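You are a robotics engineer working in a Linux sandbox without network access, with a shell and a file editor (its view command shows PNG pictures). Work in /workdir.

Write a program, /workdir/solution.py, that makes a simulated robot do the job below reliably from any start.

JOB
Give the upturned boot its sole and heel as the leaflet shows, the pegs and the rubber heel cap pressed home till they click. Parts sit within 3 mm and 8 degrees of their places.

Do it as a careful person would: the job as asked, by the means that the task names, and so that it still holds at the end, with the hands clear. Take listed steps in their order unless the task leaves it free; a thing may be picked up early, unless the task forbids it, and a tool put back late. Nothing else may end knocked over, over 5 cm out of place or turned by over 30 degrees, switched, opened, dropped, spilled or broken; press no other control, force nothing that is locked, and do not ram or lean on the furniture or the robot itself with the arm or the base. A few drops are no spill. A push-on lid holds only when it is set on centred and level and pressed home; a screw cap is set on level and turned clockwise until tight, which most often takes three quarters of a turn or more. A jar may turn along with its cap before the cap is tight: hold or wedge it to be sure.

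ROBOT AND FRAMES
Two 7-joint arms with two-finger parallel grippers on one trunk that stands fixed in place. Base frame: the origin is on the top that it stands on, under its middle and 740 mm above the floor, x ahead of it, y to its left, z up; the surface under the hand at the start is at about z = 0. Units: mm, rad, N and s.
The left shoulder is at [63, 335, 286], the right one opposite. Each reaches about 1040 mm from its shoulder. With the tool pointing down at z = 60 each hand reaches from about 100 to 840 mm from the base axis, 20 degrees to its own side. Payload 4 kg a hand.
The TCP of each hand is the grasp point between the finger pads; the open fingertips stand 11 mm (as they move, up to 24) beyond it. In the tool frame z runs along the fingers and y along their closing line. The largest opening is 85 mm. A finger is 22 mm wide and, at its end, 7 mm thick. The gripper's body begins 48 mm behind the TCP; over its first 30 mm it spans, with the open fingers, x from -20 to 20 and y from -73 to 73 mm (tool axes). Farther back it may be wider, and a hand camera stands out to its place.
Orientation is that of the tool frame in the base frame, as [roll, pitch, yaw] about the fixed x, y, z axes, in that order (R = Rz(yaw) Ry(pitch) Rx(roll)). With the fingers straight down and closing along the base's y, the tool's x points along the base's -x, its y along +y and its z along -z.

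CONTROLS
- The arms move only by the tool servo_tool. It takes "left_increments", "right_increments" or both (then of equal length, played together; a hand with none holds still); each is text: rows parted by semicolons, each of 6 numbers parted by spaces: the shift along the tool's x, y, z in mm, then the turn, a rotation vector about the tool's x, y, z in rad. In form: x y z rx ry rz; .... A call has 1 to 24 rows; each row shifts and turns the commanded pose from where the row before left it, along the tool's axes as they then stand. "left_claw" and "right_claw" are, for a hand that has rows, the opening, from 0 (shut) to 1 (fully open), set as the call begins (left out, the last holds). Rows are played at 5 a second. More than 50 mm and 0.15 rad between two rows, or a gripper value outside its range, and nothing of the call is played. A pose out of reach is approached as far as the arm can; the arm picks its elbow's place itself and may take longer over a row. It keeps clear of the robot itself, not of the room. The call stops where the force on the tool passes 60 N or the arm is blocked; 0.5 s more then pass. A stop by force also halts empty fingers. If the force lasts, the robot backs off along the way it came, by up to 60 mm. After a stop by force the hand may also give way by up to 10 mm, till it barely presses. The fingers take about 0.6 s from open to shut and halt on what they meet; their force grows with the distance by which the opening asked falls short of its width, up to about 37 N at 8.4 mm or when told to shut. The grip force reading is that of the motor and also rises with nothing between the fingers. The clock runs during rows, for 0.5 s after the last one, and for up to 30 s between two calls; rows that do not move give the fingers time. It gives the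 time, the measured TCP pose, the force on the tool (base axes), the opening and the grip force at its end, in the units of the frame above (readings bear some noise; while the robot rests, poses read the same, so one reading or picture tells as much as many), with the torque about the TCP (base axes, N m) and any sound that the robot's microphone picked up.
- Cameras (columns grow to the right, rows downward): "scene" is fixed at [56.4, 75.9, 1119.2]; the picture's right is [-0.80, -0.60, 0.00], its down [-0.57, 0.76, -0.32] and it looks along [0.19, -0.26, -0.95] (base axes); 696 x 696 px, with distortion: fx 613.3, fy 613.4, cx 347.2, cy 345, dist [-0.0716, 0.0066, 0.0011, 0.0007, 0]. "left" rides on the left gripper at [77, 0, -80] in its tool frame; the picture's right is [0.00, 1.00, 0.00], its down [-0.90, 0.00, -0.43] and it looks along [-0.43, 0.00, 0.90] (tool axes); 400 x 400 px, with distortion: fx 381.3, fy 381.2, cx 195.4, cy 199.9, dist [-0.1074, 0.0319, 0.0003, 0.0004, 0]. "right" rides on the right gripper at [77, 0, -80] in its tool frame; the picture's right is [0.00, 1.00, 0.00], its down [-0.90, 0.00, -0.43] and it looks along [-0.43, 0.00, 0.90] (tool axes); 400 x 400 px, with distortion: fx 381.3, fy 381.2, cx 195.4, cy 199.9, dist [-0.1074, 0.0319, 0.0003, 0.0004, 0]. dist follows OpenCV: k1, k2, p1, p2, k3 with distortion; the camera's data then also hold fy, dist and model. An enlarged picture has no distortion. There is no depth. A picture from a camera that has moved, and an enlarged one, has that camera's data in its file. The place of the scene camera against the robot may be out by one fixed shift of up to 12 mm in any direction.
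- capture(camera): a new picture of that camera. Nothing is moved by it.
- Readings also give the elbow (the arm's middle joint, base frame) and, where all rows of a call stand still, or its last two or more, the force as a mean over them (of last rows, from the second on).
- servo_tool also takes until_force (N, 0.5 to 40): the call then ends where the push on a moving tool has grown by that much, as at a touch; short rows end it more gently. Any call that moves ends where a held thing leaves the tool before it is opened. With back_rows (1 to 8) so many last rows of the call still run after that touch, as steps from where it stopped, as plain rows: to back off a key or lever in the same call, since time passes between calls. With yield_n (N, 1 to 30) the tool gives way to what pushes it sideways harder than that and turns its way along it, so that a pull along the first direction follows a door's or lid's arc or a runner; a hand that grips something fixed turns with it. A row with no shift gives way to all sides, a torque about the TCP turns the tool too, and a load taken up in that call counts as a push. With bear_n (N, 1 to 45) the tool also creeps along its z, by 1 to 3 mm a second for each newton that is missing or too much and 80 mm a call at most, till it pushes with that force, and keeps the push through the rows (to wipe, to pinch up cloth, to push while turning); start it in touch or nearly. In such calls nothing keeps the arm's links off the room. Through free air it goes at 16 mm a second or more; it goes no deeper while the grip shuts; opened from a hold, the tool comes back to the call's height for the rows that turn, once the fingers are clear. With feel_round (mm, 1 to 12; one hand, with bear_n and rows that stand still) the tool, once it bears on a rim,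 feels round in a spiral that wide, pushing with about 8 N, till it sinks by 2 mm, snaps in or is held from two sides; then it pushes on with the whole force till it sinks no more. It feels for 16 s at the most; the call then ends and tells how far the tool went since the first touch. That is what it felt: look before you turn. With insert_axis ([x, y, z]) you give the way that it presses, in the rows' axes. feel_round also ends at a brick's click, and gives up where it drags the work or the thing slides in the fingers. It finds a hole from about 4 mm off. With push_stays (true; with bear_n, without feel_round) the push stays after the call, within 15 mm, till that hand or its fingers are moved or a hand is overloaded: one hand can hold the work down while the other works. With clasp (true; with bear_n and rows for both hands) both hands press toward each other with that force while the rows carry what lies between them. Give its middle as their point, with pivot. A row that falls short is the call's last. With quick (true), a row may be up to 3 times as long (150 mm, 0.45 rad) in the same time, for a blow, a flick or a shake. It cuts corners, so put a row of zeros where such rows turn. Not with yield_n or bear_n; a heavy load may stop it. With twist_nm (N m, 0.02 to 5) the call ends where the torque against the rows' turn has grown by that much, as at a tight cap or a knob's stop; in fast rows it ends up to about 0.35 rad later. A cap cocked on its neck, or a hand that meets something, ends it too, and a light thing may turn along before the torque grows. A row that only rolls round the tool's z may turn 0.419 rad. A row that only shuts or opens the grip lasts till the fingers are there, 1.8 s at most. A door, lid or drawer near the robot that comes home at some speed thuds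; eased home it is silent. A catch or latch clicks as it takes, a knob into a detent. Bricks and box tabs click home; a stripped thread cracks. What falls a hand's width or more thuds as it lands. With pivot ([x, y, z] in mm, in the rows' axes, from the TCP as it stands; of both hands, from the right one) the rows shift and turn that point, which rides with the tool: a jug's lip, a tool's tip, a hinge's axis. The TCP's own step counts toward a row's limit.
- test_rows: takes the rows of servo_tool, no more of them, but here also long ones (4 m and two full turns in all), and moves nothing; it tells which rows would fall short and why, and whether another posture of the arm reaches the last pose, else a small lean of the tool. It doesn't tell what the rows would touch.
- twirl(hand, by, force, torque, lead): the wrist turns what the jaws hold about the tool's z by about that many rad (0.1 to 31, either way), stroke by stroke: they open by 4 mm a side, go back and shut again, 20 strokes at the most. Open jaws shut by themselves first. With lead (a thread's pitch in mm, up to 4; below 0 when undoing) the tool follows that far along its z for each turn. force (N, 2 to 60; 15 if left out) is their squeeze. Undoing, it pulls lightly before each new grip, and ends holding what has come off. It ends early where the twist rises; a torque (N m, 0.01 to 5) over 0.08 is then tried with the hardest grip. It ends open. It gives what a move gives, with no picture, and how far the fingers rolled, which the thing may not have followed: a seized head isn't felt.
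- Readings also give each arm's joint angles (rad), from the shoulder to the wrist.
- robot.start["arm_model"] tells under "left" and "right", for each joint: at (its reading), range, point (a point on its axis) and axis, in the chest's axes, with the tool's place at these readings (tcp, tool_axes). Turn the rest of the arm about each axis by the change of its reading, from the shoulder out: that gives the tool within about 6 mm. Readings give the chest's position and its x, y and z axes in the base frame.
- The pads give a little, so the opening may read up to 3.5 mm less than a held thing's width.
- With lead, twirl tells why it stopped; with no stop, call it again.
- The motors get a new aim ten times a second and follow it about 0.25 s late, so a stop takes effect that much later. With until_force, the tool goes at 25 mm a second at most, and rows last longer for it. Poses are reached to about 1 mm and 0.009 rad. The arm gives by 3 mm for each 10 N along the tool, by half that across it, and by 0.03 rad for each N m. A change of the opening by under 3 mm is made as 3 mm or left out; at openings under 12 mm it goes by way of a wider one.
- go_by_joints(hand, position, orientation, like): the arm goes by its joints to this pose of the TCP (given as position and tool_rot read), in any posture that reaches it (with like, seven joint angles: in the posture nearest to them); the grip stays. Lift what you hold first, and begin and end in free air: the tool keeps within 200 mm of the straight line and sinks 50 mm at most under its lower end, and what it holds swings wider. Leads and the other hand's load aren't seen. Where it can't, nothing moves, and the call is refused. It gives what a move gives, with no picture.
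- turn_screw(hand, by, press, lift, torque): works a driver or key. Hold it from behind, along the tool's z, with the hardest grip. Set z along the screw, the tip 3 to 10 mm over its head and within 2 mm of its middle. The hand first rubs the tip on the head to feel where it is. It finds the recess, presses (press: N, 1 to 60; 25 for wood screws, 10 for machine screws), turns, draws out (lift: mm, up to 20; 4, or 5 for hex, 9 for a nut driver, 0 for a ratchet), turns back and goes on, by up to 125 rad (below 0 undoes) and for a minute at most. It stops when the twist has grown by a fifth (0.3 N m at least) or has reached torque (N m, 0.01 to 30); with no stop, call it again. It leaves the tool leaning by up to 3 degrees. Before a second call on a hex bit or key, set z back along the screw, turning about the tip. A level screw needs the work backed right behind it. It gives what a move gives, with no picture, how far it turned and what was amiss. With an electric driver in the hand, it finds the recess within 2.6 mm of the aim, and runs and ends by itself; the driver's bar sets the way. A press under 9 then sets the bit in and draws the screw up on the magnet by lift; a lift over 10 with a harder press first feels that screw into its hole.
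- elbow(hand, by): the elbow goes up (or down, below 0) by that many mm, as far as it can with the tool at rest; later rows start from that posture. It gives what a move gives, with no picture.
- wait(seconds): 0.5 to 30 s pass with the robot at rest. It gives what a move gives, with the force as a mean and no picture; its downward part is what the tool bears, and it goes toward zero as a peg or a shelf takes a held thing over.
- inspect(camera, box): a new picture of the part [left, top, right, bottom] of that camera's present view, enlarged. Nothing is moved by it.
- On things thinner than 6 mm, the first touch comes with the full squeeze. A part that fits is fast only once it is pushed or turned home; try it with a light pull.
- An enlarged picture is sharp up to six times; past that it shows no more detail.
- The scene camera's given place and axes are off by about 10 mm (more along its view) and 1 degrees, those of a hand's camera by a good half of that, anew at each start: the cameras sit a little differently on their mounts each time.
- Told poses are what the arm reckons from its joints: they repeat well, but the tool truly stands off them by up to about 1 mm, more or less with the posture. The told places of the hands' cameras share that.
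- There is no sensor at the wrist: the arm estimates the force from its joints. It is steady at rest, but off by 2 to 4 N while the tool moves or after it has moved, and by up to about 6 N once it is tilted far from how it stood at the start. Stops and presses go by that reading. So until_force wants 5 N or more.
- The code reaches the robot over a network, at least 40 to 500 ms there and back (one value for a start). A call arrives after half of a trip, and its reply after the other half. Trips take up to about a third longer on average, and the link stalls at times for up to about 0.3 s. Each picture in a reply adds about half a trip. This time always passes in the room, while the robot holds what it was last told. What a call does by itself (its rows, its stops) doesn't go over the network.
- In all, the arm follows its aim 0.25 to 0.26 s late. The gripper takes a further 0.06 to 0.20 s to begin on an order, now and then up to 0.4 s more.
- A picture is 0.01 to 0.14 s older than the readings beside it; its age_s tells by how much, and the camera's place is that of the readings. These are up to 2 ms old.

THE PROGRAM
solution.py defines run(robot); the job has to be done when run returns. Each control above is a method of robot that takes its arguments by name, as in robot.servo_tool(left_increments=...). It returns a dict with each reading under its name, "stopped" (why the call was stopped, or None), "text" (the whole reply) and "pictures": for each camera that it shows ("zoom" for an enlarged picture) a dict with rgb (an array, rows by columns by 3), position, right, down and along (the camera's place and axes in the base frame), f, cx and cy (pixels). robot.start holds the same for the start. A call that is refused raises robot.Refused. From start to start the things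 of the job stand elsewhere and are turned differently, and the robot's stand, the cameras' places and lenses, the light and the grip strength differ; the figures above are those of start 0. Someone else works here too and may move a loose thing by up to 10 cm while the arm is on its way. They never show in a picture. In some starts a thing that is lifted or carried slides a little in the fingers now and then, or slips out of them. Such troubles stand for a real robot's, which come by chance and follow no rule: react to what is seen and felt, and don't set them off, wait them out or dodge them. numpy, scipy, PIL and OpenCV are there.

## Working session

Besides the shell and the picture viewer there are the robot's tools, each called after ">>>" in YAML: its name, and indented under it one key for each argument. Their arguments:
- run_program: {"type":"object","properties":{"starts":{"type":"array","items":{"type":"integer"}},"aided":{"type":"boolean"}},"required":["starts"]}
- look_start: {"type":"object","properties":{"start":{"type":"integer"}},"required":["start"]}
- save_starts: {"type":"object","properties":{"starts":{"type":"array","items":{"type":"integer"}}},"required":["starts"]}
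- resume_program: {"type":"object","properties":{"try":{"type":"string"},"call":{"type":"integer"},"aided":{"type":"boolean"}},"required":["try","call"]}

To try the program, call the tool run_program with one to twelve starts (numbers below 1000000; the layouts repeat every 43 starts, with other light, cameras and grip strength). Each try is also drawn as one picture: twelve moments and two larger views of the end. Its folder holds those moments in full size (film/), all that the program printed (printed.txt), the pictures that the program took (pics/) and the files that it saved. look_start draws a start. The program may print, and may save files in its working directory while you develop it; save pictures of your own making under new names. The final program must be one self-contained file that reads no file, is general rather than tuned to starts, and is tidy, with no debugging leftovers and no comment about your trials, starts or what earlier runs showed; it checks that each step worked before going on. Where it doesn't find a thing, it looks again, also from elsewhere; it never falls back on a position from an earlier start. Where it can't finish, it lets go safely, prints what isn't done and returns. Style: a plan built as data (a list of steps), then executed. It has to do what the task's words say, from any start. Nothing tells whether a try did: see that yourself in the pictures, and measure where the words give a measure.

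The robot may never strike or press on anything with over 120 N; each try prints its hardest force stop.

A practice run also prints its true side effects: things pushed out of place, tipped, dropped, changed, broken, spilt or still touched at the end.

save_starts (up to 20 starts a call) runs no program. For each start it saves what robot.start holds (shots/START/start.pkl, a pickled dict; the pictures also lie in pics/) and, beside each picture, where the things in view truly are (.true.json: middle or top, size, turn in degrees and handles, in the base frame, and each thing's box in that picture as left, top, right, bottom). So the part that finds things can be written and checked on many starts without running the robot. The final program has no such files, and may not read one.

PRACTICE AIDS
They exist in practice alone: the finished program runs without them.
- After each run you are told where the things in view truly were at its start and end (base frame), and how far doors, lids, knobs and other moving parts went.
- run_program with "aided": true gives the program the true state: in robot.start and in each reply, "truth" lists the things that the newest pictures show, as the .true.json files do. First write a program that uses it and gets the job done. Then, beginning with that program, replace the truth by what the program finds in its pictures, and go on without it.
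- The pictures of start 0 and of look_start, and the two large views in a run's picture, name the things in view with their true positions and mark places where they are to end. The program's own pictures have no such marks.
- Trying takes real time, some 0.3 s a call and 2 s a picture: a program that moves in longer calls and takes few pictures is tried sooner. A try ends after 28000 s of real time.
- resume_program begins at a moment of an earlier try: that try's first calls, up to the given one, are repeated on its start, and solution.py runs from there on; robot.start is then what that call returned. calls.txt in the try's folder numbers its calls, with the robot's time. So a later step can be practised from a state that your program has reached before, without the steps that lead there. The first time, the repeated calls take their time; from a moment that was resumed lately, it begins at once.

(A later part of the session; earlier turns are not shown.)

```bash
cd /workdir && cat dev/p7*.py
```

```text
# ------------------------------------------------------------------------------------------------------------- grips

# tool: the tool's pose in the part's frame; squeeze: how far the fingers are sent under the part's width; slant: the
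# angle by which they close askew to the part.
Grip = namedtuple("Grip", "tool width pitch cost squeeze slant", defaults=(20.0, 0.0))
PITCHES = (0, 10, -10, 20, -20, 32, -32, 45, 60)
HOVER = 45.0            # how far the hand stands back from a part while it measures it
PLAY = 9.0              # how much wider than a part the fingers open
PAD_HALF_WIDTH = 11.0
BOARD = 10.5            # height of the boards on the table
SOLE_BALANCE = 82.0     # where a sole balances
FARTHEST_HOLD = 126.0   # from the rear hole, for putting a sole on the pegs
REGRIP = 7.0            # the cost of having to set a part down and take it again
GIVE = 0.8              # how far the arm's aim has to go for each newton of push
SWERVE = 0.33           # how far an arm that pushes down swerves away from its shoulder, for each mm that it gives


def grips_at(site, yaws, width, cost=0.0, pitches=PITCHES):
    """Grips whose fingertips reach down to a site of a part, and no further."""
    grips = []
    for yaw, pitch in product(yaws, pitches):
        shift = PAD_HALF_WIDTH * np.clip(pitch / 25, -1, 1)
        rise = (PAD_HALF_WIDTH - abs(shift)) * abs(np.sin(pitch * DEGREE))
        tool = site @ move(z=rise) @ downward(yaw * DEGREE, pitch * DEGREE) @ move(shift, 0, -fingertip(width))
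        grips.append(Grip(tool, width, pitch, cost))
    return grips


def grips_across(shape, x, height, cost=0.0, yaws=(0, 180)):
    """Grips from side to side of a plate, with the fingertips at a height over its underside."""
    rim = shape.points[shape.walls > 0]
    sides = rim[np.abs(rim[:, 0] - x) < 0.7 * PAD_HALF_WIDTH, 1]
    low, middle, high = shape.arched * arch(x + np.array([-1, 0, 1]) * PAD_HALF_WIDTH)
    site = move(x, (sides.max() + sides.min()) / 2, middle + height, pitch=np.arctan2(low - high, 2 * PAD_HALF_WIDTH))
    return grips_at(site, yaws, np.ptp(sides), cost)


def grips_along(shape, height, cost=0.0):
    """Grips from end to end of a plate."""
    return grips_at(move(shape.middle[0], 0, height), (90, -90), shape.size, cost)


def peg_grips(_, frame):
    """A lying peg is best taken by one end. One that has rolled against something is fetched out as it can be had."""
    def lying(x, y, yaws, width, cost, pitches):
        return grips_at(inverse(LYING) @ move(x, y, -1.5), yaws, width, cost, pitches)

    if frame[2, 2] > 0.7:
        return grips_at(move(z=PEG_LENGTH - 20.5), range(0, 360, 15), 2 * PEG_RADIUS, pitches=PITCHES[:7])
    grips = [grip for x in (-12, 12, 0) for grip in lying(x, 0, (0, 180), 2 * PEG_RADIUS, 0, PITCHES[:8])]
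    grips += [grip for y in (-9.5, 9.5) for grip in lying(0, y, (90, -90), PEG_LENGTH, 0, [0])]
    return grips + lying(0, 0, (90, -90), PEG_LENGTH, 0, PITCHES[1:8])


def shank_grips(shape, _):
    """Where it lies flat, the fingertips ride over its thin plate and hold the rib."""
    return (grips_across(shape, 0, -1) + grips_along(shape, -1, 4)
            + grips_across(shape, -14, -1, 3) + grips_across(shape, 14, -1, 3))


def cork_grips(shape, _):
    return grips_across(shape, 0, 1.2) + grips_along(shape, 1.2)


def sole_grips(shape, _):
    """Best at the heel, with the holes between the fingers; the toe serves only to move the sole elsewhere."""
    sites = ((14, 0), (24, 0.5), (5, 1.5), (42, 3), (60, 4), (82, 4), (112, 4), (135, 6), (148, 9))
    return [grip for x, cost in sites for grip in grips_across(shape, x, -1.5, cost)]


def soft_sole_grips(shape, _):
    """A soft sole is held weakly, so best at its middle; far from there it needs a harder squeeze."""
    offsets = (0, -10, 10, -22, 22, -40, 38, -65, 53, 68)
    return [grip._replace(squeeze=np.clip(abs(x) + 5, 20, 0.7 * grip.width)) for x in offsets
            for grip in grips_across(shape, SOLE_BALANCE + x, -2.5, abs(x) / 9)]


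def forepart_grips(shape, _):
    return grips_across(shape, 112, -2.5)


def heel_grips(shape, _):
    return grips_along(shape, 0.8) + grips_across(shape, 22, 0.8, 4)


def pad_corners(tool, width):
    return apply(tool, list(product((-PAD_HALF_WIDTH, PAD_HALF_WIDTH), (-width / 2, width / 2), [fingertip(width)])))


def release_height(step, tool, width):
    """How far over its seat a part is let go so that the fingertips stay clear; tool is given in the seat's frame."""
    tips = pad_corners(tool, width)
    return max(step.rim + 0.6 - np.min(tips[:, 2] - step.shape.arched * arch(tips[:, 0])), 0)


def taking(bench, step, frame, grip):
    """The tool's pose for a grip on a lying part, lifted where the fingertips would meet the table or the boot."""
    tool = frame @ grip.tool
    if frame[2, 3] > SEAT_HEIGHT - 10 and step.entry > step.rim:
        return raised(tool, release_height(step, inverse(bench.room.boot @ step.seat) @ tool, grip.width))
    return raised(tool, max(-pad_corners(tool, grip.width)[:, 2].min(), 0))


def approach(tool, distance):
    """The pose from which the tool comes down to a low one."""
    return raised(backed(tool, distance), distance * max(0.9 + tool[2, 2], 0))


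def crowding(room, picture, bare, tool, width):
    """A cost for what of a hand would come down low over anything but bare table, which is given as an image."""
    sides = np.outer((1, -1), (width + PLAY) / 2 + np.array([0, 5, 10])).ravel()
    tips = apply(tool, list(product((-10, 0, 10), sides, [fingertip(width)])))
    covered = 1 - picture.sample(bare, (tips * [1, 1, 0] + BOARD * UP)[:, None])[0][:, 0]
    blocked = covered * np.clip((BOARD + 1 - tips[:, 2]) / 5, 0, 1)
    body = placed(tool, hand_balls(width + PLAY)[FINGER_BALLS:])
    low = body[body[:, 2] - body[:, 3] < 0.8 * CLUTTER]
    return 6 * (blocked.max() > 0.7) + 12 * blocked.mean() + 8 * np.any(room.free_space(low) < 20)


def effort(arm, tool, width, lift):
    """A cost for an arm's work at a pose and at the lifted one that it comes from; infinite where it cannot do it.

    It grows with the twist of the joints, and where the arm comes near anything.
    """
    angles = arm.solve(tool) if tool[2, 2] < 0.2 else None
    before = None if angles is None else arm.solve(lift)
    if before is None or np.abs(angles - before).max() > 0.6:
        return np.inf
    for frame, joints in ((lift, before), (tool, angles)):
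        gaps = arm.gaps(arm.balls(joints, width, frame, loaded=False), floor=0, alone=True)
        if gaps[:, PAD_BALLS:].min() < 1.5:
            return np.inf
    return 0.25 * abs(angles[6]) + abs(angles[2]) + abs(angles[4]) + max(25 - gaps[0, FINGER_BALLS:].min(), 0) / 6


def seating(bench, arm, step, held, width):
    """The effort and the pose on the boot, of all that look alike, with which an arm puts a held part most handily."""
    choices = [(np.inf, None)]
    for twin in step.twins:
        seat, grasp = bench.boots[arm.name] @ step.seat @ twin, twin @ inverse(held)
        height, tool = release_height(step, grasp, width), seat @ inverse(held)
        if height <= (0 if step.shape is PEG else step.entry + 2) and pad_corners(grasp, width)[:, 0].mean() < FARTHEST_HOLD:
            choices.append((effort(arm, raised(tool, height), width + PLAY, raised(tool, step.entry + 20)), seat))
    return min(choices, key=first)


def levelled(grip, frame):
    """Where a plate leans from one finger to the other, grips that lean less reach deeper and keep it as it shifts."""
    closing = grip.tool[:3, 1]
    slope = np.arcsin(frame[2, :3] @ closing)
    if abs(slope) < 7 * DEGREE or grip.width < 30:
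        return [grip]
    low = move(*apply(grip.tool, (0, -np.sign(slope) * grip.width / 2, fingertip(grip.width))))
    axis = np.sign(slope) * np.cross(UP, closing)
    return [grip._replace(tool=low @ pose(turn(slant * axis)) @ inverse(low) @ grip.tool, slant=slant, cost=grip.cost + cost)
            for slant, cost in ((abs(slope) / 8, 1.5), (min(abs(slope), 10 * DEGREE), 0))]


def grip_choices(step, found, frame):
    """The grips for a part at a pose, with their costs. One that is upside down is to stick out from a tilted hand."""
    for grip in chain.from_iterable(levelled(grip, frame) for grip in step.grips(found.shape, frame)):
        reach = apply(inverse(grip.tool), found.shape.inner)[:, 2].max() / found.shape.size
        yield grip.cost + (abs(grip.pitch) / 8 if found.side > 0 else (60 - grip.pitch) / 4 + 4 * (1 - reach)), grip


def best_grip(bench, step, frame, side, choices, limit=np.inf):
    """Of some (cost, arm, grip), the arm and the grip that suit best for taking a part that lies at a pose, or None.

    It costs more where the part would have to be set down again, to be taken another way.
    """
    best = None
    for cost, arm, grip in sorted(choices, key=first):
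        if cost < limit:
            tool = taking(bench, step, frame, grip)
            cost += 1.5 * (arm is not bench.active) + effort(arm, tool, grip.width + PLAY, approach(tool, HOVER))
        if cost < limit and side > 0:
            cost += min(seating(bench, arm, step, inverse(tool) @ frame, grip.width)[0] / 2, REGRIP)
        if cost < limit:
            best, limit = (arm, grip), cost
    return best


# ---------------------------------------------------------------------------------------------------------- handling

MOST_MISSES = 2
DRAG = 45.0
AROUND = np.array([np.zeros(3)] + [turn(number * np.pi / 3 * UP)[0] for number in (0, 3, 1, 4, 2, 5)])
SPOTS = np.array(list(product(np.arange(-200.0, 640, 30), np.arange(-660.0, 680, 30), [0.0])))


class Fitter:
    """Carries out one step of the plan, and starts over from what it sees wherever something goes amiss."""

    def __init__(self, bench, step):
        self.bench, self.step = bench, step
        self.arm = self.grip = None
        self.found = None       # the part as it was last seen lying
        self.held = None        # its pose in the hand, while it is held
        self.misses = 0         # how often it has been brought to the boot since it was taken
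        self.places = []        # where to look for it first
        self.mistakes = []      # where it was seen, but not at a closer look
        self.tumbled = False    # whether it has ever fallen, and may show either side
        self.used = Counter()   # how often each arm has set out to take it with each grip
        self.tried = []         # where the fingertips have been sent to take it, and what it costs to try that again

    def fit_part(self):
        """Takes the step as far as it goes in one handling of the part. Tells whether it is done."""
        step = self.step
        self.recover()
        if self.held is None:
            if self.arm is not None and step.push and (self.arm.clicked or self.hole_filled() and self.press()):
                return True
            found = locate(self.bench, step.shape, self.places, self.mistakes)
            self.found = found = with_side(found) if self.tumbled else found
            self.places = [apply(found.pose, found.shape.middle)]
            if found.side > 0 and not step.push and self.is_there():
                return True
            self.pick()
        seat = self.bring()
        if seat is None:
            self.set_down()
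            return False
        step.lower(self, seat)
        self.places = [apply(seat, step.shape.middle)]
        self.let_go(raised(self.arm.aim, HOVER))
        return (self.arm.clicked or self.press()) if step.push else (self.check() or self.settle())

    def recover(self):
        """After a setback: finds out whether the part is still held, and takes the hand up into free air."""
        arm = self.arm
        if arm is None:
            return
        self.bench.unseen = TABLE_GRID
        if self.held is not None:
            arm.call("wait", seconds=1)
            if not self.is_gripped():
                below = apply(arm.tool @ self.held, self.step.shape.middle) * [1, 1, 0] + 10 * UP
                self.held, arm.load, self.tumbled = None, NO_BALLS, True
                boot = apply(self.bench.room.boot, (65, 0, 12))
                self.places = [boot, below][::1 if length((below - boot)[:2]) < 70 else -1]
        balls = arm.balls(arm.angles, arm.width)
        if arm.gaps(balls).min() < min(arm.gaps(balls + [0, 0, 35, 0]).min(), 5):
            arm.line(raised(arm.aim, 35), 6, until_force=15)

    def is_gripped(self):
        return self.arm.grip_force > 2 and 2.5 < self.arm.width < self.grip.width + 4

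    def is_squashed(self):
        return self.step.shape is OUTSOLE and self.is_gripped() and self.arm.width < self.grip.width - 12

    def is_there(self):
        """Whether the part that has just been found is on its seat already, as a slanting look from close by tells."""
        middle = apply(self.bench.room.boot @ self.step.seat, self.step.shape.middle)
        if length((self.places[0] - middle) * [1, 1, 0.4]) > 7:
            return False
        self.arm = self.bench.active
        return self.arm.view(middle, 130 + self.step.shape.size / 3, (-10, 0, 10, 55)) and (self.check() or self.settle())

    def choose_grip(self):
        """The arm and the grip for the part as it lies, or None."""
        found, picture = self.found, self.bench.overviews[-1]
        bare, choices = np.float32(picture.table()), []
        for cost, grip in grip_choices(self.step, found, found.pose):
            tool = taking(self.bench, self.step, found.pose, grip)
            tips = apply(tool, fingertip(grip.width) * UP)
            cost += sum(more for place, axis, more in self.tried
                        if length(tips - place) < 6 + found.shape.size / 7 and abs(axis @ tool[:3, 1]) > 0.9)
            cost += crowding(self.bench.room, picture, bare, tool, grip.width)
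            choices += [(cost + 2 * self.used[arm, grip.tool.tobytes()], arm, grip) for arm in self.bench.arms.values()]
        return best_grip(self.bench, self.step, found.pose, found.side, choices)

    def drag_out(self):
        """Bears on a part that lies awkwardly with the shut fingertips, and drags it toward open table."""
        bench, room, (shape, _, frame, _, _) = self.bench, self.bench.room, self.found
        bench.left.barred, bench.right.barred, self.tried = [], [], []
        points = apply(frame, shape.inner[::3])
        ways = [DRAG * turn(number * np.pi / 6 * UP)[0] for number in range(12)]
        ways = [way for way in ways if room.distance(points + way / 2).min() > min(room.distance(points).min(), 0) - 3]
        ways.sort(key=lambda way: -np.mean(np.minimum(room.free_space(points + way), 25)
                                           + np.minimum(room.distance(points + 2 * way + 100 * UP), 90)))
        sites = [move(*apply(frame, shape.middle + [share * shape.size, 0, 0])) for share in ((0,) if shape is PEG else (0, -0.3, 0.3))]
        for way, site in product(ways[:4], sites):
            tools = [grip.tool for grip in grips_at(site, range(0, 360, 30), 0, pitches=(0, 20, -20, -32, 45, 57))]
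< truncated lines 286-363 >
...d.shape
        if self.step.shape in (OUTSOLE, CAP) and arm.width < self.grip.width - (2.5 if shape.arched else 1):
            shape = shape.reshaped(*1 + ((arm.width + 0.2) / self.grip.width - 1) * self.held[1, :2] ** 2)
        frame, tips = arm.tool @ self.held, move(z=-fingertip(arm.width)) @ self.held @ move(*shape.middle)
        picture = arm.look(corners(shape, frame, 12))

        def off_the_pads(points):
            x, y, z = np.moveaxis(apply(self.held, points), -1, 0)
            return (np.abs(x) > PAD_HALF_WIDTH + 2) | (np.abs(y) < arm.width / 2 - 4) | (z > fingertip(arm.width) + 2)

        best = None
        for give in (0, 5, 12):
            if shape is PEG:
                sag = give * np.r_[arm.tool[2, :3] * [1, 0, 1], 0, 0, 0]
                spread, keep = doubt(0.3, 0.3, 0.4, 0.01, 0.01, 0.01) + np.outer(sag, sag), off_the_pads
            else:
                spread, keep = doubt(1 + give, 0.5, 0.6 + 0.6 * give, 0.015, 0.03 + 0.03 * give, 0.009), everywhere
                spread = spread + doubt(0, 0, 20, 1, 0, 0) * self.grip.slant ** 2
            found = fit(shape, [picture], frame, doubt_at(tips, spread), 3 + give, keep)
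            best = found if best is None or found.support > max(best.support + 0.1, 0.5) else best
            if best.support > 0.8:
                break
        if best.support > 0.45:
            self.held = inverse(arm.tool) @ best.pose
        return best.support > 0.45

    def bring(self):
        """Carries the part to over its seat. Gives the seat, or None where the part has to be taken anew."""
        arm, step = self.arm, self.step
        self.misses += 1
        fit_to_go = (self.measure() or step.shape is PEG) and self.found.side > 0 and self.misses <= MOST_MISSES
        seat = seating(self.bench, arm, step, self.held, arm.width)[1] if fit_to_go else None
        if seat is not None:
            arm.travel(raised(seat @ inverse(self.held), step.entry + 20))
            if not (self.measure() or step.shape is PEG and self.is_gripped()):
                raise Trouble("it was not seen in the hand")
        return seat

    def lay(self, seat, height=0.3):
        """Lets the part down as far as the fingers allow, or to a height over its seat."""
        arm, grasp = self.arm, inverse(self.held)
        if (arm.aim @ self.held)[2, 3] - seat[2, 3] > self.step.entry + 10:
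            arm.glide(raised(seat @ grasp, self.step.entry + 4), 6, until_force=8)
        arm.line(raised(seat @ grasp, max(release_height(self.step, grasp, self.grip.width), height)), 1.5, until_force=8)

    def feel_in(self, seat):
        """Tries the pegs in their holes, straight down and then a little to each side. Gives where the part sinks in."""
        arm, step, held = self.arm, self.step, self.held
        for offset in 1.4 * AROUND:
            place = move(*offset) @ seat
            arm.glide(raised(place @ inverse(self.held), step.entry + 3), 5, until_force=10 + 10 * any(offset))
            arm.line(raised(place @ inverse(self.held), step.entry - 7), 1.5, until_force=8)
            if not self.is_gripped() or step.shape.arched and not self.measure():
                raise Trouble("it was not seen in the hand")
            if seat[2, 3] + step.entry - (arm.tool @ self.held)[2, 3] > (1.6 if step.push else 2.4):
                return place
            if length(gap(held, self.held)[3:]) > 12 * DEGREE:
                break
        raise Trouble("the pegs did not find the holes")

    def thread(self, seat):
        """Slides the part down the pegs.

        A squashed sole's holes do not fit them: it is let go just over them, spreads, sinks, and is then squared up.
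        """
        if not self.is_squashed():
            return self.lay(self.feel_in(seat))
        self.lay(seat, self.step.entry + 0.8)
        self.arm.open(FULL_OPENING)
        self.lay(seat)
        self.arm.open(self.grip.width - 2)
        self.step, self.tried = self.step._replace(grips=sole_grips), []

    def push(self, tool, overshoot, give, step, **options):
        """Aims some way under a pose of the tool, and against the swerve of an arm that gives by so much."""
        inward = unit((self.arm.linkage.shoulder - tool[:3, 3])[:2])
        return self.arm.line(move(*SWERVE * give * inward, -overshoot) @ tool, step, **options)

    def ease_off(self, tool):
        self.arm.line(raised(tool, self.arm.tool[2, 3] - tool[2, 3]), 2, rest=2)

    def bear_down(self, tool, force):
        """Aims ever further under a pose of the tool till the part clicks. Gives the heights over it that were felt."""
        arm, heights = self.arm, []
        for overshoot in np.arange(1, GIVE * force, 2.4):
            give = max(heights[-1] + overshoot, 0) if heights else 0
            if arm.clicked or self.push(tool, overshoot, give, 1.2, until_force=20)["stopped"]:
                break
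            heights.append(arm.tool[2, 3] - tool[2, 3])
        return heights

    def plant(self, seat):
        """Drives a peg home with a brisk stroke, which a grip bears better than a slow one. It is held till it clicks."""
        arm, tool = self.arm, self.feel_in(seat) @ inverse(self.held)
        for overshoot in (9, 13):
            if not arm.clicked:
                self.push(tool, overshoot, overshoot, 30, rest=1, quick=True)
        self.ease_off(tool)
        if not arm.clicked:
            self.misses = MOST_MISSES
            arm.glide(raised(tool, 25), 3)
            raise Trouble("it slid in the fingers and did not click")

    def cap(self, seat):
        """Pushes the cap onto the pegs as hard as the grip bears; the fingertips do the rest once it is let go."""
        tool = self.feel_in(seat) @ inverse(self.held)
        heights = self.bear_down(tool, 17)[:4]
        self.ease_off(tool)
        if not self.arm.clicked and heights and heights[-1] > max(heights[0] - 0.7, 2.5):
            raise Trouble("it did not go onto the pegs")

    def hole_filled(self):
        """Whether the part is a peg, and something is seen in its hole."""
        mouth = self.step.seat @ move(z=PEG_DEPTH)
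        arm = self.step.shape is PEG and self.bench.view((self.bench.room.boot @ mouth)[:3, 3], 180)
        self.arm = arm or self.arm
        return bool(arm) and not open_hole(arm.look(), self.bench.boots[arm.name] @ mouth)

    def point_at(self, height):
        """Takes the shut fingertips to over the seat. Gives the tool's pose in which they are at a height over it."""
        arm, step = self.arm, self.step
        site = self.bench.boots[arm.name] @ step.seat @ move(*step.shape.middle[:2], height)
        tools = [site @ downward(heading(arm.aim) - heading(site) + yaw * DEGREE) @ move(z=-fingertip(0))
                 for yaw in (0, 45, -45, 90, -90, 135, -135, 180)]
        tool = next((tool for tool in tools if effort(arm, tool, 0, raised(tool, HOVER)) < np.inf), tools[0])
        arm.travel(raised(tool, HOVER))
        arm.clicked = False
        arm.glide(raised(tool, step.entry + 6), 8, opening=0, rest=3)
        return tool

    def settle(self):
        """Rubs a part that may have caught on the rim of its pocket to and fro. Tells whether it then sits in it."""
        if not self.step.rim:
            return False
        arm, tool = self.arm, self.point_at(self.step.rim + 0.3)
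        arm.line(tool, 1.5, until_force=15)
        for way in 3 * AROUND[::-1]:
            arm.line(move(*way) @ tool, 2, until_force=15)
        arm.glide(raised(tool, HOVER), 8, opening=FULL_OPENING)
        return self.check(5.5)

    def press(self):
        """Pushes on the part with the shut fingertips, harder and harder till it clicks. Tells whether it is home."""
        arm, step = self.arm, self.step
        tool = self.point_at(step.shape.top)
        heights = self.bear_down(tool, step.push)
        arm.line(raised(tool, HOVER), 8)
        return arm.clicked or step.shape is PEG and len(heights) > 4 and np.abs(heights).max() < 1.3

    def check(self, degrees=4.0):
        """Tells by a picture whether the part sits where it belongs. A sole may still be turned in its play."""
        shape, seat = self.step.shape, self.bench.boots[self.arm.name] @ self.step.seat
        spread = doubt(1, 1, 0.7 if shape is SHANK else 4, 0.03, 0.03, 0.04)
        found = fit(shape, [self.arm.look(corners(shape, seat, 8))], seat, spread, 3)
        miss = gap(seat @ move(*shape.middle), found.pose @ move(*shape.middle))
        return (found.support > 0.7 and length(miss[:2]) < (4.5 if shape.arched else 2.3) and -4 < miss[2] < 2.2
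                and length(miss[3:]) < degrees * DEGREE)

    def square_up(self):
        """Closes the fingers on the foreparts of both soles, which centres them. Tells whether they lie flush."""
        bench, step = self.bench, self.step
        self.recover()
        arms = sorted(bench.arms.values(), key=lambda arm: arm is not bench.active)
        choices = [(abs(grip.pitch) / 8, grip) for grip in step.grips(step.shape, None)]
        for arm, (_, grip) in product(arms, sorted(choices, key=first)):
            tool = bench.boots[arm.name] @ step.seat @ grip.tool
            if effort(arm, tool, grip.width + PLAY, raised(tool, HOVER)) < np.inf:
                self.arm, self.grip = arm, grip
                bench.make_way(arm, tool[:3, 3])
                arm.travel(raised(tool, HOVER))
                arm.glide(tool, 5, opening=FULL_OPENING, until_force=8)
                arm.open(grip.width - 2)
                flush = arm.width < grip.width + 1.5
                self.let_go(raised(tool, HOVER))
                return flush
        raise Trouble("no hand can reach them")

    def let_go(self, retreat):
        arm = self.arm
        arm.open(max(arm.width, self.grip.width) + PLAY)
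        self.held, arm.load = None, NO_BALLS
        arm.glide(retreat)

    def resting_places(self):
        """The tool's poses for leaving the held part on bare table, the best first: as it was taken or, if it is upside
        down, on its edge and leaning so that it tips over."""
        arm, room, side = self.arm, self.bench.room, self.found.side
        spots = SPOTS[(room.free_space(SPOTS) > 20) & (room.distance(SPOTS + 30 * UP) > 40)]
        pitches = [(self.grip.pitch, 20 * (side < 0))]
        for pitch in range(-90, 0, 10) if side < 0 else ():
            lean = -(downward(0, pitch * DEGREE) @ self.held)[2, 2]
            pitches += [(pitch, 14 - 12 * lean)] * int(lean > 0.25)
        choices = []
        for (pitch, cost), yaw in product(pitches, np.arange(-6, 6) * np.pi / 6):
            tool = downward(heading(arm.aim) + yaw, pitch * DEGREE)
            balls = placed(tool, np.vstack([hand_balls(self.grip.width + PLAY)[PAD_BALLS:], arm.load]))
            bottoms, part = balls[:, 2] - balls[:, 3], slice(-len(arm.load), None)
            height = max(-bottoms[part].min() - 2, 2.5 - bottoms[:part.start].min(), -pad_corners(tool, arm.width)[:, 2].min())
            normal = (tool @ self.held)[:3, 2] * np.sign((tool @ self.held)[2, 2])
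            fallen = balls[part, :3] - np.outer(bottoms[part] - bottoms[part].min(), normal / (1 + normal[2]))
            low, need = np.vstack([balls[bottoms + height < CLUTTER, :3], fallen]), 30 + 20 * (side < 0)
            space = np.minimum(room.free_space(spots[:, None] + low).min(1), need) / need
            costs = (cost + max(bottoms[part].min() + height, 0) / 6 + 0.3 * abs(yaw) - 25 * space
                     + length(spots - arm.tool[:3, 3]) / 150)
            choices += [(cost, spot_ + height * UP, tool) for cost, spot_ in zip(costs[space > 0], spots[space > 0])]
        return (move(*place) @ tool for _, place, tool in sorted(choices, key=first))

    def set_down(self):
        """Leaves the part where it can be taken well: on bare table or, if it is a peg from the block, in its slot."""
        arm, bench, (shape, _, taken, _, _) = self.arm, self.bench, self.found
        slot = taken @ inverse(self.held)
        slots = [raised(slot, max(PEG_BLOCK.top + 1 - pad_corners(slot, arm.width)[:, 2].min(), 0))]
        for tool in chain(slots * int(shape is PEG and taken[2, 2] > 0.7), self.resting_places()):
            frame = tool @ self.held
            if effort(arm, tool, self.grip.width + PLAY, raised(tool, 60)) == np.inf:
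                continue
            tips_over = shape is not PEG and frame[2, 2] < 0
            choices = [(cost, taker, grip) for cost, grip in grip_choices(self.step, self.found, frame)
                       for taker in bench.arms.values()]
            if not tips_over and best_grip(bench, self.step, frame, self.found.side, choices, limit=REGRIP) is None:
                continue
            bench.make_way(arm, tool[:3, 3])
            if arm.reach(raised(tool, 60)):
                arm.line(tool, 4, until_force=7)
                self.places, self.tried = [apply(frame, shape.middle) * [1, 1, 0] + 10 * UP], []
                return self.let_go(approach(arm.aim, 1.5 * HOVER))
        raise Trouble("there is no place to set it down")


# -------------------------------------------------------------------------------------------------------------- plan

# seat: the part's pose on the boot; twins: the turns that leave it looking the same; grips: gives the ways to take it;
# entry: how far over the seat it first meets the boot; rim: the height of what lies under the fingers; lower: how it is
# let down; push: the most force with which it is then pressed, to make it click; work: one attempt at the step.
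Step = namedtuple("Step", "name shape seat twins grips entry rim lower push work", defaults=(0, Fitter.fit_part))
HALF_TURNS = [move(), move(yaw=np.pi)]
PEG_TURNS = [move(yaw=yaw * np.pi / 12) @ end for yaw in range(24) for end in (move(), move(z=PEG_LENGTH, roll=np.pi))]


def peg_step(number):
    return Step(f"peg {number + 1}", PEG, move(*HOLES[number], -PEG_DEPTH), PEG_TURNS, peg_grips, PEG_DEPTH,
                PEG_DEPTH + 2, Fitter.plant, 22)


def layer_step(name, shape, height):
    grips = sole_grips if shape.arched else heel_grips
    return Step(name, shape, move(z=height), [move()], grips, PEG_TOP - height, 0, Fitter.thread)


PLAN = [
    peg_step(0),
    peg_step(1),
    peg_step(2),
    Step("steel shank", SHANK, move(66.5, 0, arch(66.5), pitch=-RAMP) @ move(z=-6), HALF_TURNS, shank_grips, 8, 6, Fitter.lay),
    Step("cork filler", CORK, move(118, 3.3, arch(118) - 4), HALF_TURNS, cork_grips, 4, 4, Fitter.lay),
    layer_step("leather midsole", MIDSOLE, 0),
    layer_step("rubber outsole", OUTSOLE, 4),
    layer_step("brown heel lift", BROWN_LIFT, 8.5),
    layer_step("cream heel lift", CREAM_LIFT, 12.9),
    layer_step("red heel lift", RED_LIFT, 17.3),
    layer_step("alignment of the soles", MIDSOLE, 0)._replace(grips=forepart_grips, work=Fitter.square_up),
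    layer_step("rubber heel cap", CAP, 21.7)._replace(lower=Fitter.cap, push=36),
]
```

```bash
cd /workdir && sed -n 280,368p dev/p7*.py; cat dev/p8*.py
```

```text
        ways = [way for way in ways if room.distance(points + way / 2).min() > min(room.distance(points).min(), 0) - 3]
        ways.sort(key=lambda way: -np.mean(np.minimum(room.free_space(points + way), 25)
                                           + np.minimum(room.distance(points + 2 * way + 100 * UP), 90)))
        sites = [move(*apply(frame, shape.middle + [share * shape.size, 0, 0])) for share in ((0,) if shape is PEG else (0, -0.3, 0.3))]
        for way, site in product(ways[:4], sites):
            tools = [grip.tool for grip in grips_at(site, range(0, 360, 30), 0, pitches=(0, 20, -20, -32, 45, 57))]
            cost, arm, tool = min(((effort(arm, tool, 0, approach(tool, HOVER)) + 4 * tool[2, 2], arm, tool)
                                   for tool, arm in product(tools, bench.arms.values())), key=first)
            if cost + effort(arm, move(*way) @ tool, 0, approach(move(*way) @ tool, HOVER)) < np.inf:
                self.arm = arm
                bench.make_way(arm, tool[:3, 3])
                arm.open(0)
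                arm.travel(approach(tool, HOVER))
                arm.glide(approach(tool, 15), until_force=15)
                arm.line(raised(tool, -12), 2, until_force=8)
                arm.line(move(*way[:2], -2.5) @ arm.aim, 5, until_force=15)
                arm.line(approach(arm.aim, HOVER))
                self.places.insert(0, self.places[0] + way)
                return

    def pick(self):
        """Measures the part from just above, takes it and lifts it."""
        bench, step, (shape, _, frame, spread, pictures) = self.bench, self.step, self.found
        low = self.places[0][2] < CLUTTER and frame[2, 2] < (0.7 if shape is PEG else 2)
        choice = None if low and sum(cost >= 5 for _, _, cost in self.tried) >= 3 else self.choose_grip()
        if choice is None:
            if low:
                self.drag_out()
            raise Trouble("no hand could take it where it lay")
        self.arm, self.grip = arm, grip = choice
        arm.clicked = False
        bench.make_way(arm, frame[:3, 3], bench.room.boot[:3, 3])
        tool = taking(bench, step, frame, grip)
        self.tried.append([apply(tool, fingertip(grip.width) * UP), tool[:3, 1], 1.5])
        self.used[arm, grip.tool.tobytes()] += 1
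        arm.travel(approach(tool, HOVER))
        arm.open(grip.width + PLAY)
        pictures = pictures + [arm.look(corners(shape, frame, 8))]
        spread = spread + doubt(0, 0, 0, 0.07, 0.07, 0) * (self.tumbled and shape is not PEG)
        found = fit(shape, pictures, frame, spread, 4, above_block if shape is PEG and frame[2, 2] > 0.7 else everywhere)
        if found.support < 0.5:
            self.mistakes.append(self.places[0])
            raise Trouble("it does not lie where it was seen")
        tool = taking(bench, step, found.pose, grip)
        arm.glide(approach(tool, 24), until_force=15)
        deep = int(grip.slant > 0 or self.tumbled and step.shape in (PEG, SHANK))       # down till the fingertips touch
        arm.line(raised(tool, -4 * deep), 3 - deep, until_force=8)
        if arm.tool[2, 3] - tool[2, 3] > 3 + deep:
            self.tried[-1][2] = 15
            raise Trouble("the fingers met something on their way down")
        arm.open(max(grip.width - grip.squeeze, 0))
        self.held, self.misses, self.found = inverse(arm.tool) @ found.pose, 0, self.found._replace(pose=found.pose)
        if self.is_squashed() and step.grips is sole_grips:
            self.step, self.tried = step._replace(grips=soft_sole_grips), [[*self.tried[-1][:2], 0]]
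            if abs(grip.tool[0, 3] - SOLE_BALANCE) > 12:
                self.let_go(approach(arm.aim, 24))
                raise Trouble("it yields, and has to be taken by its middle")
        self.tried[-1][2] = 5
        if not self.is_gripped():
            self.let_go(approach(arm.aim, 24))
            raise Trouble("the fingers did not close on it")
        arm.load = np.c_[apply(self.held, shape.inner[::4]), np.full(len(shape.inner[::4]), 4)]
        self.lift()
        self.tried[-1][2] = 1.5

    def lift(self):
        """Lifts the part. One that hangs askew on a peg is levelled first, or it would draw the peg out; one that lies
        under the boot is drawn out from there."""
        arm, step, seat = self.arm, self.step, self.bench.boots[self.arm.name] @ self.step.seat
        holes = apply(inverse(seat) @ arm.tool @ self.held, np.c_[HOLES, np.zeros(3)])
        if step.entry > step.rim and length(holes[:, :2] - HOLES).min() < 2.5 and holes[:, 2].min() < step.entry:
            arm.line(raised(seat, min(holes[:, 2].max(), step.entry + 1)) @ inverse(self.held), 1.5, until_force=7)
        balls = placed(arm.aim, np.vstack([arm.load, hand_balls(arm.width)]))
        ways = 30 * AROUND * (balls[:, 2].min() < CLUTTER) + 45 * UP
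        gaps = [min(np.min(self.bench.room.distance(balls[:, :3] + way) - balls[:, 3]), 10) for way in ways]
        top = move(*ways[np.argmax(gaps)]) @ arm.aim
        if length((top - arm.aim)[:2, 3]) > 1:
            arm.glide(raised(arm.aim, 10), 5)
            arm.glide(raised(top, -22), 8, until_force=15)
        arm.glide(top, 8)

    def measure(self):
        """Measures how the part sits in the fingers, where it may have slid or yielded. Tells whether it was seen."""
        arm, shape = self.arm, self.found.shape
        if self.step.shape in (OUTSOLE, CAP) and arm.width < self.grip.width - (2.5 if shape.arched else 1):
            shape = shape.reshaped(*1 + ((arm.width + 0.2) / self.grip.width - 1) * self.held[1, :2] ** 2)
        frame, tips = arm.tool @ self.held, move(z=-fingertip(arm.width)) @ self.held @ move(*shape.middle)
        picture = arm.look(corners(shape, frame, 12))

ATTEMPTS = 12


def persist(name, attempt, *arguments):
    """Repeats an attempt until it tells of success."""
    for _ in range(ATTEMPTS):
        try:
            if attempt(*arguments):
                return
        except Trouble as trouble:
            print(f"{name}: {trouble}")
    raise Trouble(f"{name} did not succeed")


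def prepare(bench):
    persist("the survey of the table", bench.survey)
    for arm in (bench.left, bench.right):
        try:
            persist(f"truing the {arm.name} camera", bench.true_camera, arm)
        except Trouble:
            del bench.arms[arm.name]
            bench.active = arm.other
    if not bench.arms:
        raise Trouble("neither camera could be trued on the boot")


def execute(bench, plan):
    """Carries out the steps in their order. Gives the fitter that was at work last, and the steps that are not done."""
    for number, step in enumerate(plan):
        fitter = Fitter(bench, step)
        try:
            persist(step.name, step.work, fitter)
        except Trouble:
            return fitter, plan[number:]
        if step.shape is PEG:
            bench.room.pegs.append(step.seat[:2, 3])
    return fitter, []


def run(robot):
    bench, undone = Bench(robot), PLAN
    try:
        prepare(bench)
        fitter, undone = execute(bench, PLAN)
        fitter.recover()
        if fitter.held is not None:
            fitter.set_down()
        bench.active.line(raised(bench.active.aim, 60), until_force=10)
    except Trouble as trouble:
        print(f"Stopped: {trouble}.")
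    print(f"Not done: {', '.join(step.name for step in undone)}." if undone else "The sole and the heel are fitted.")
```

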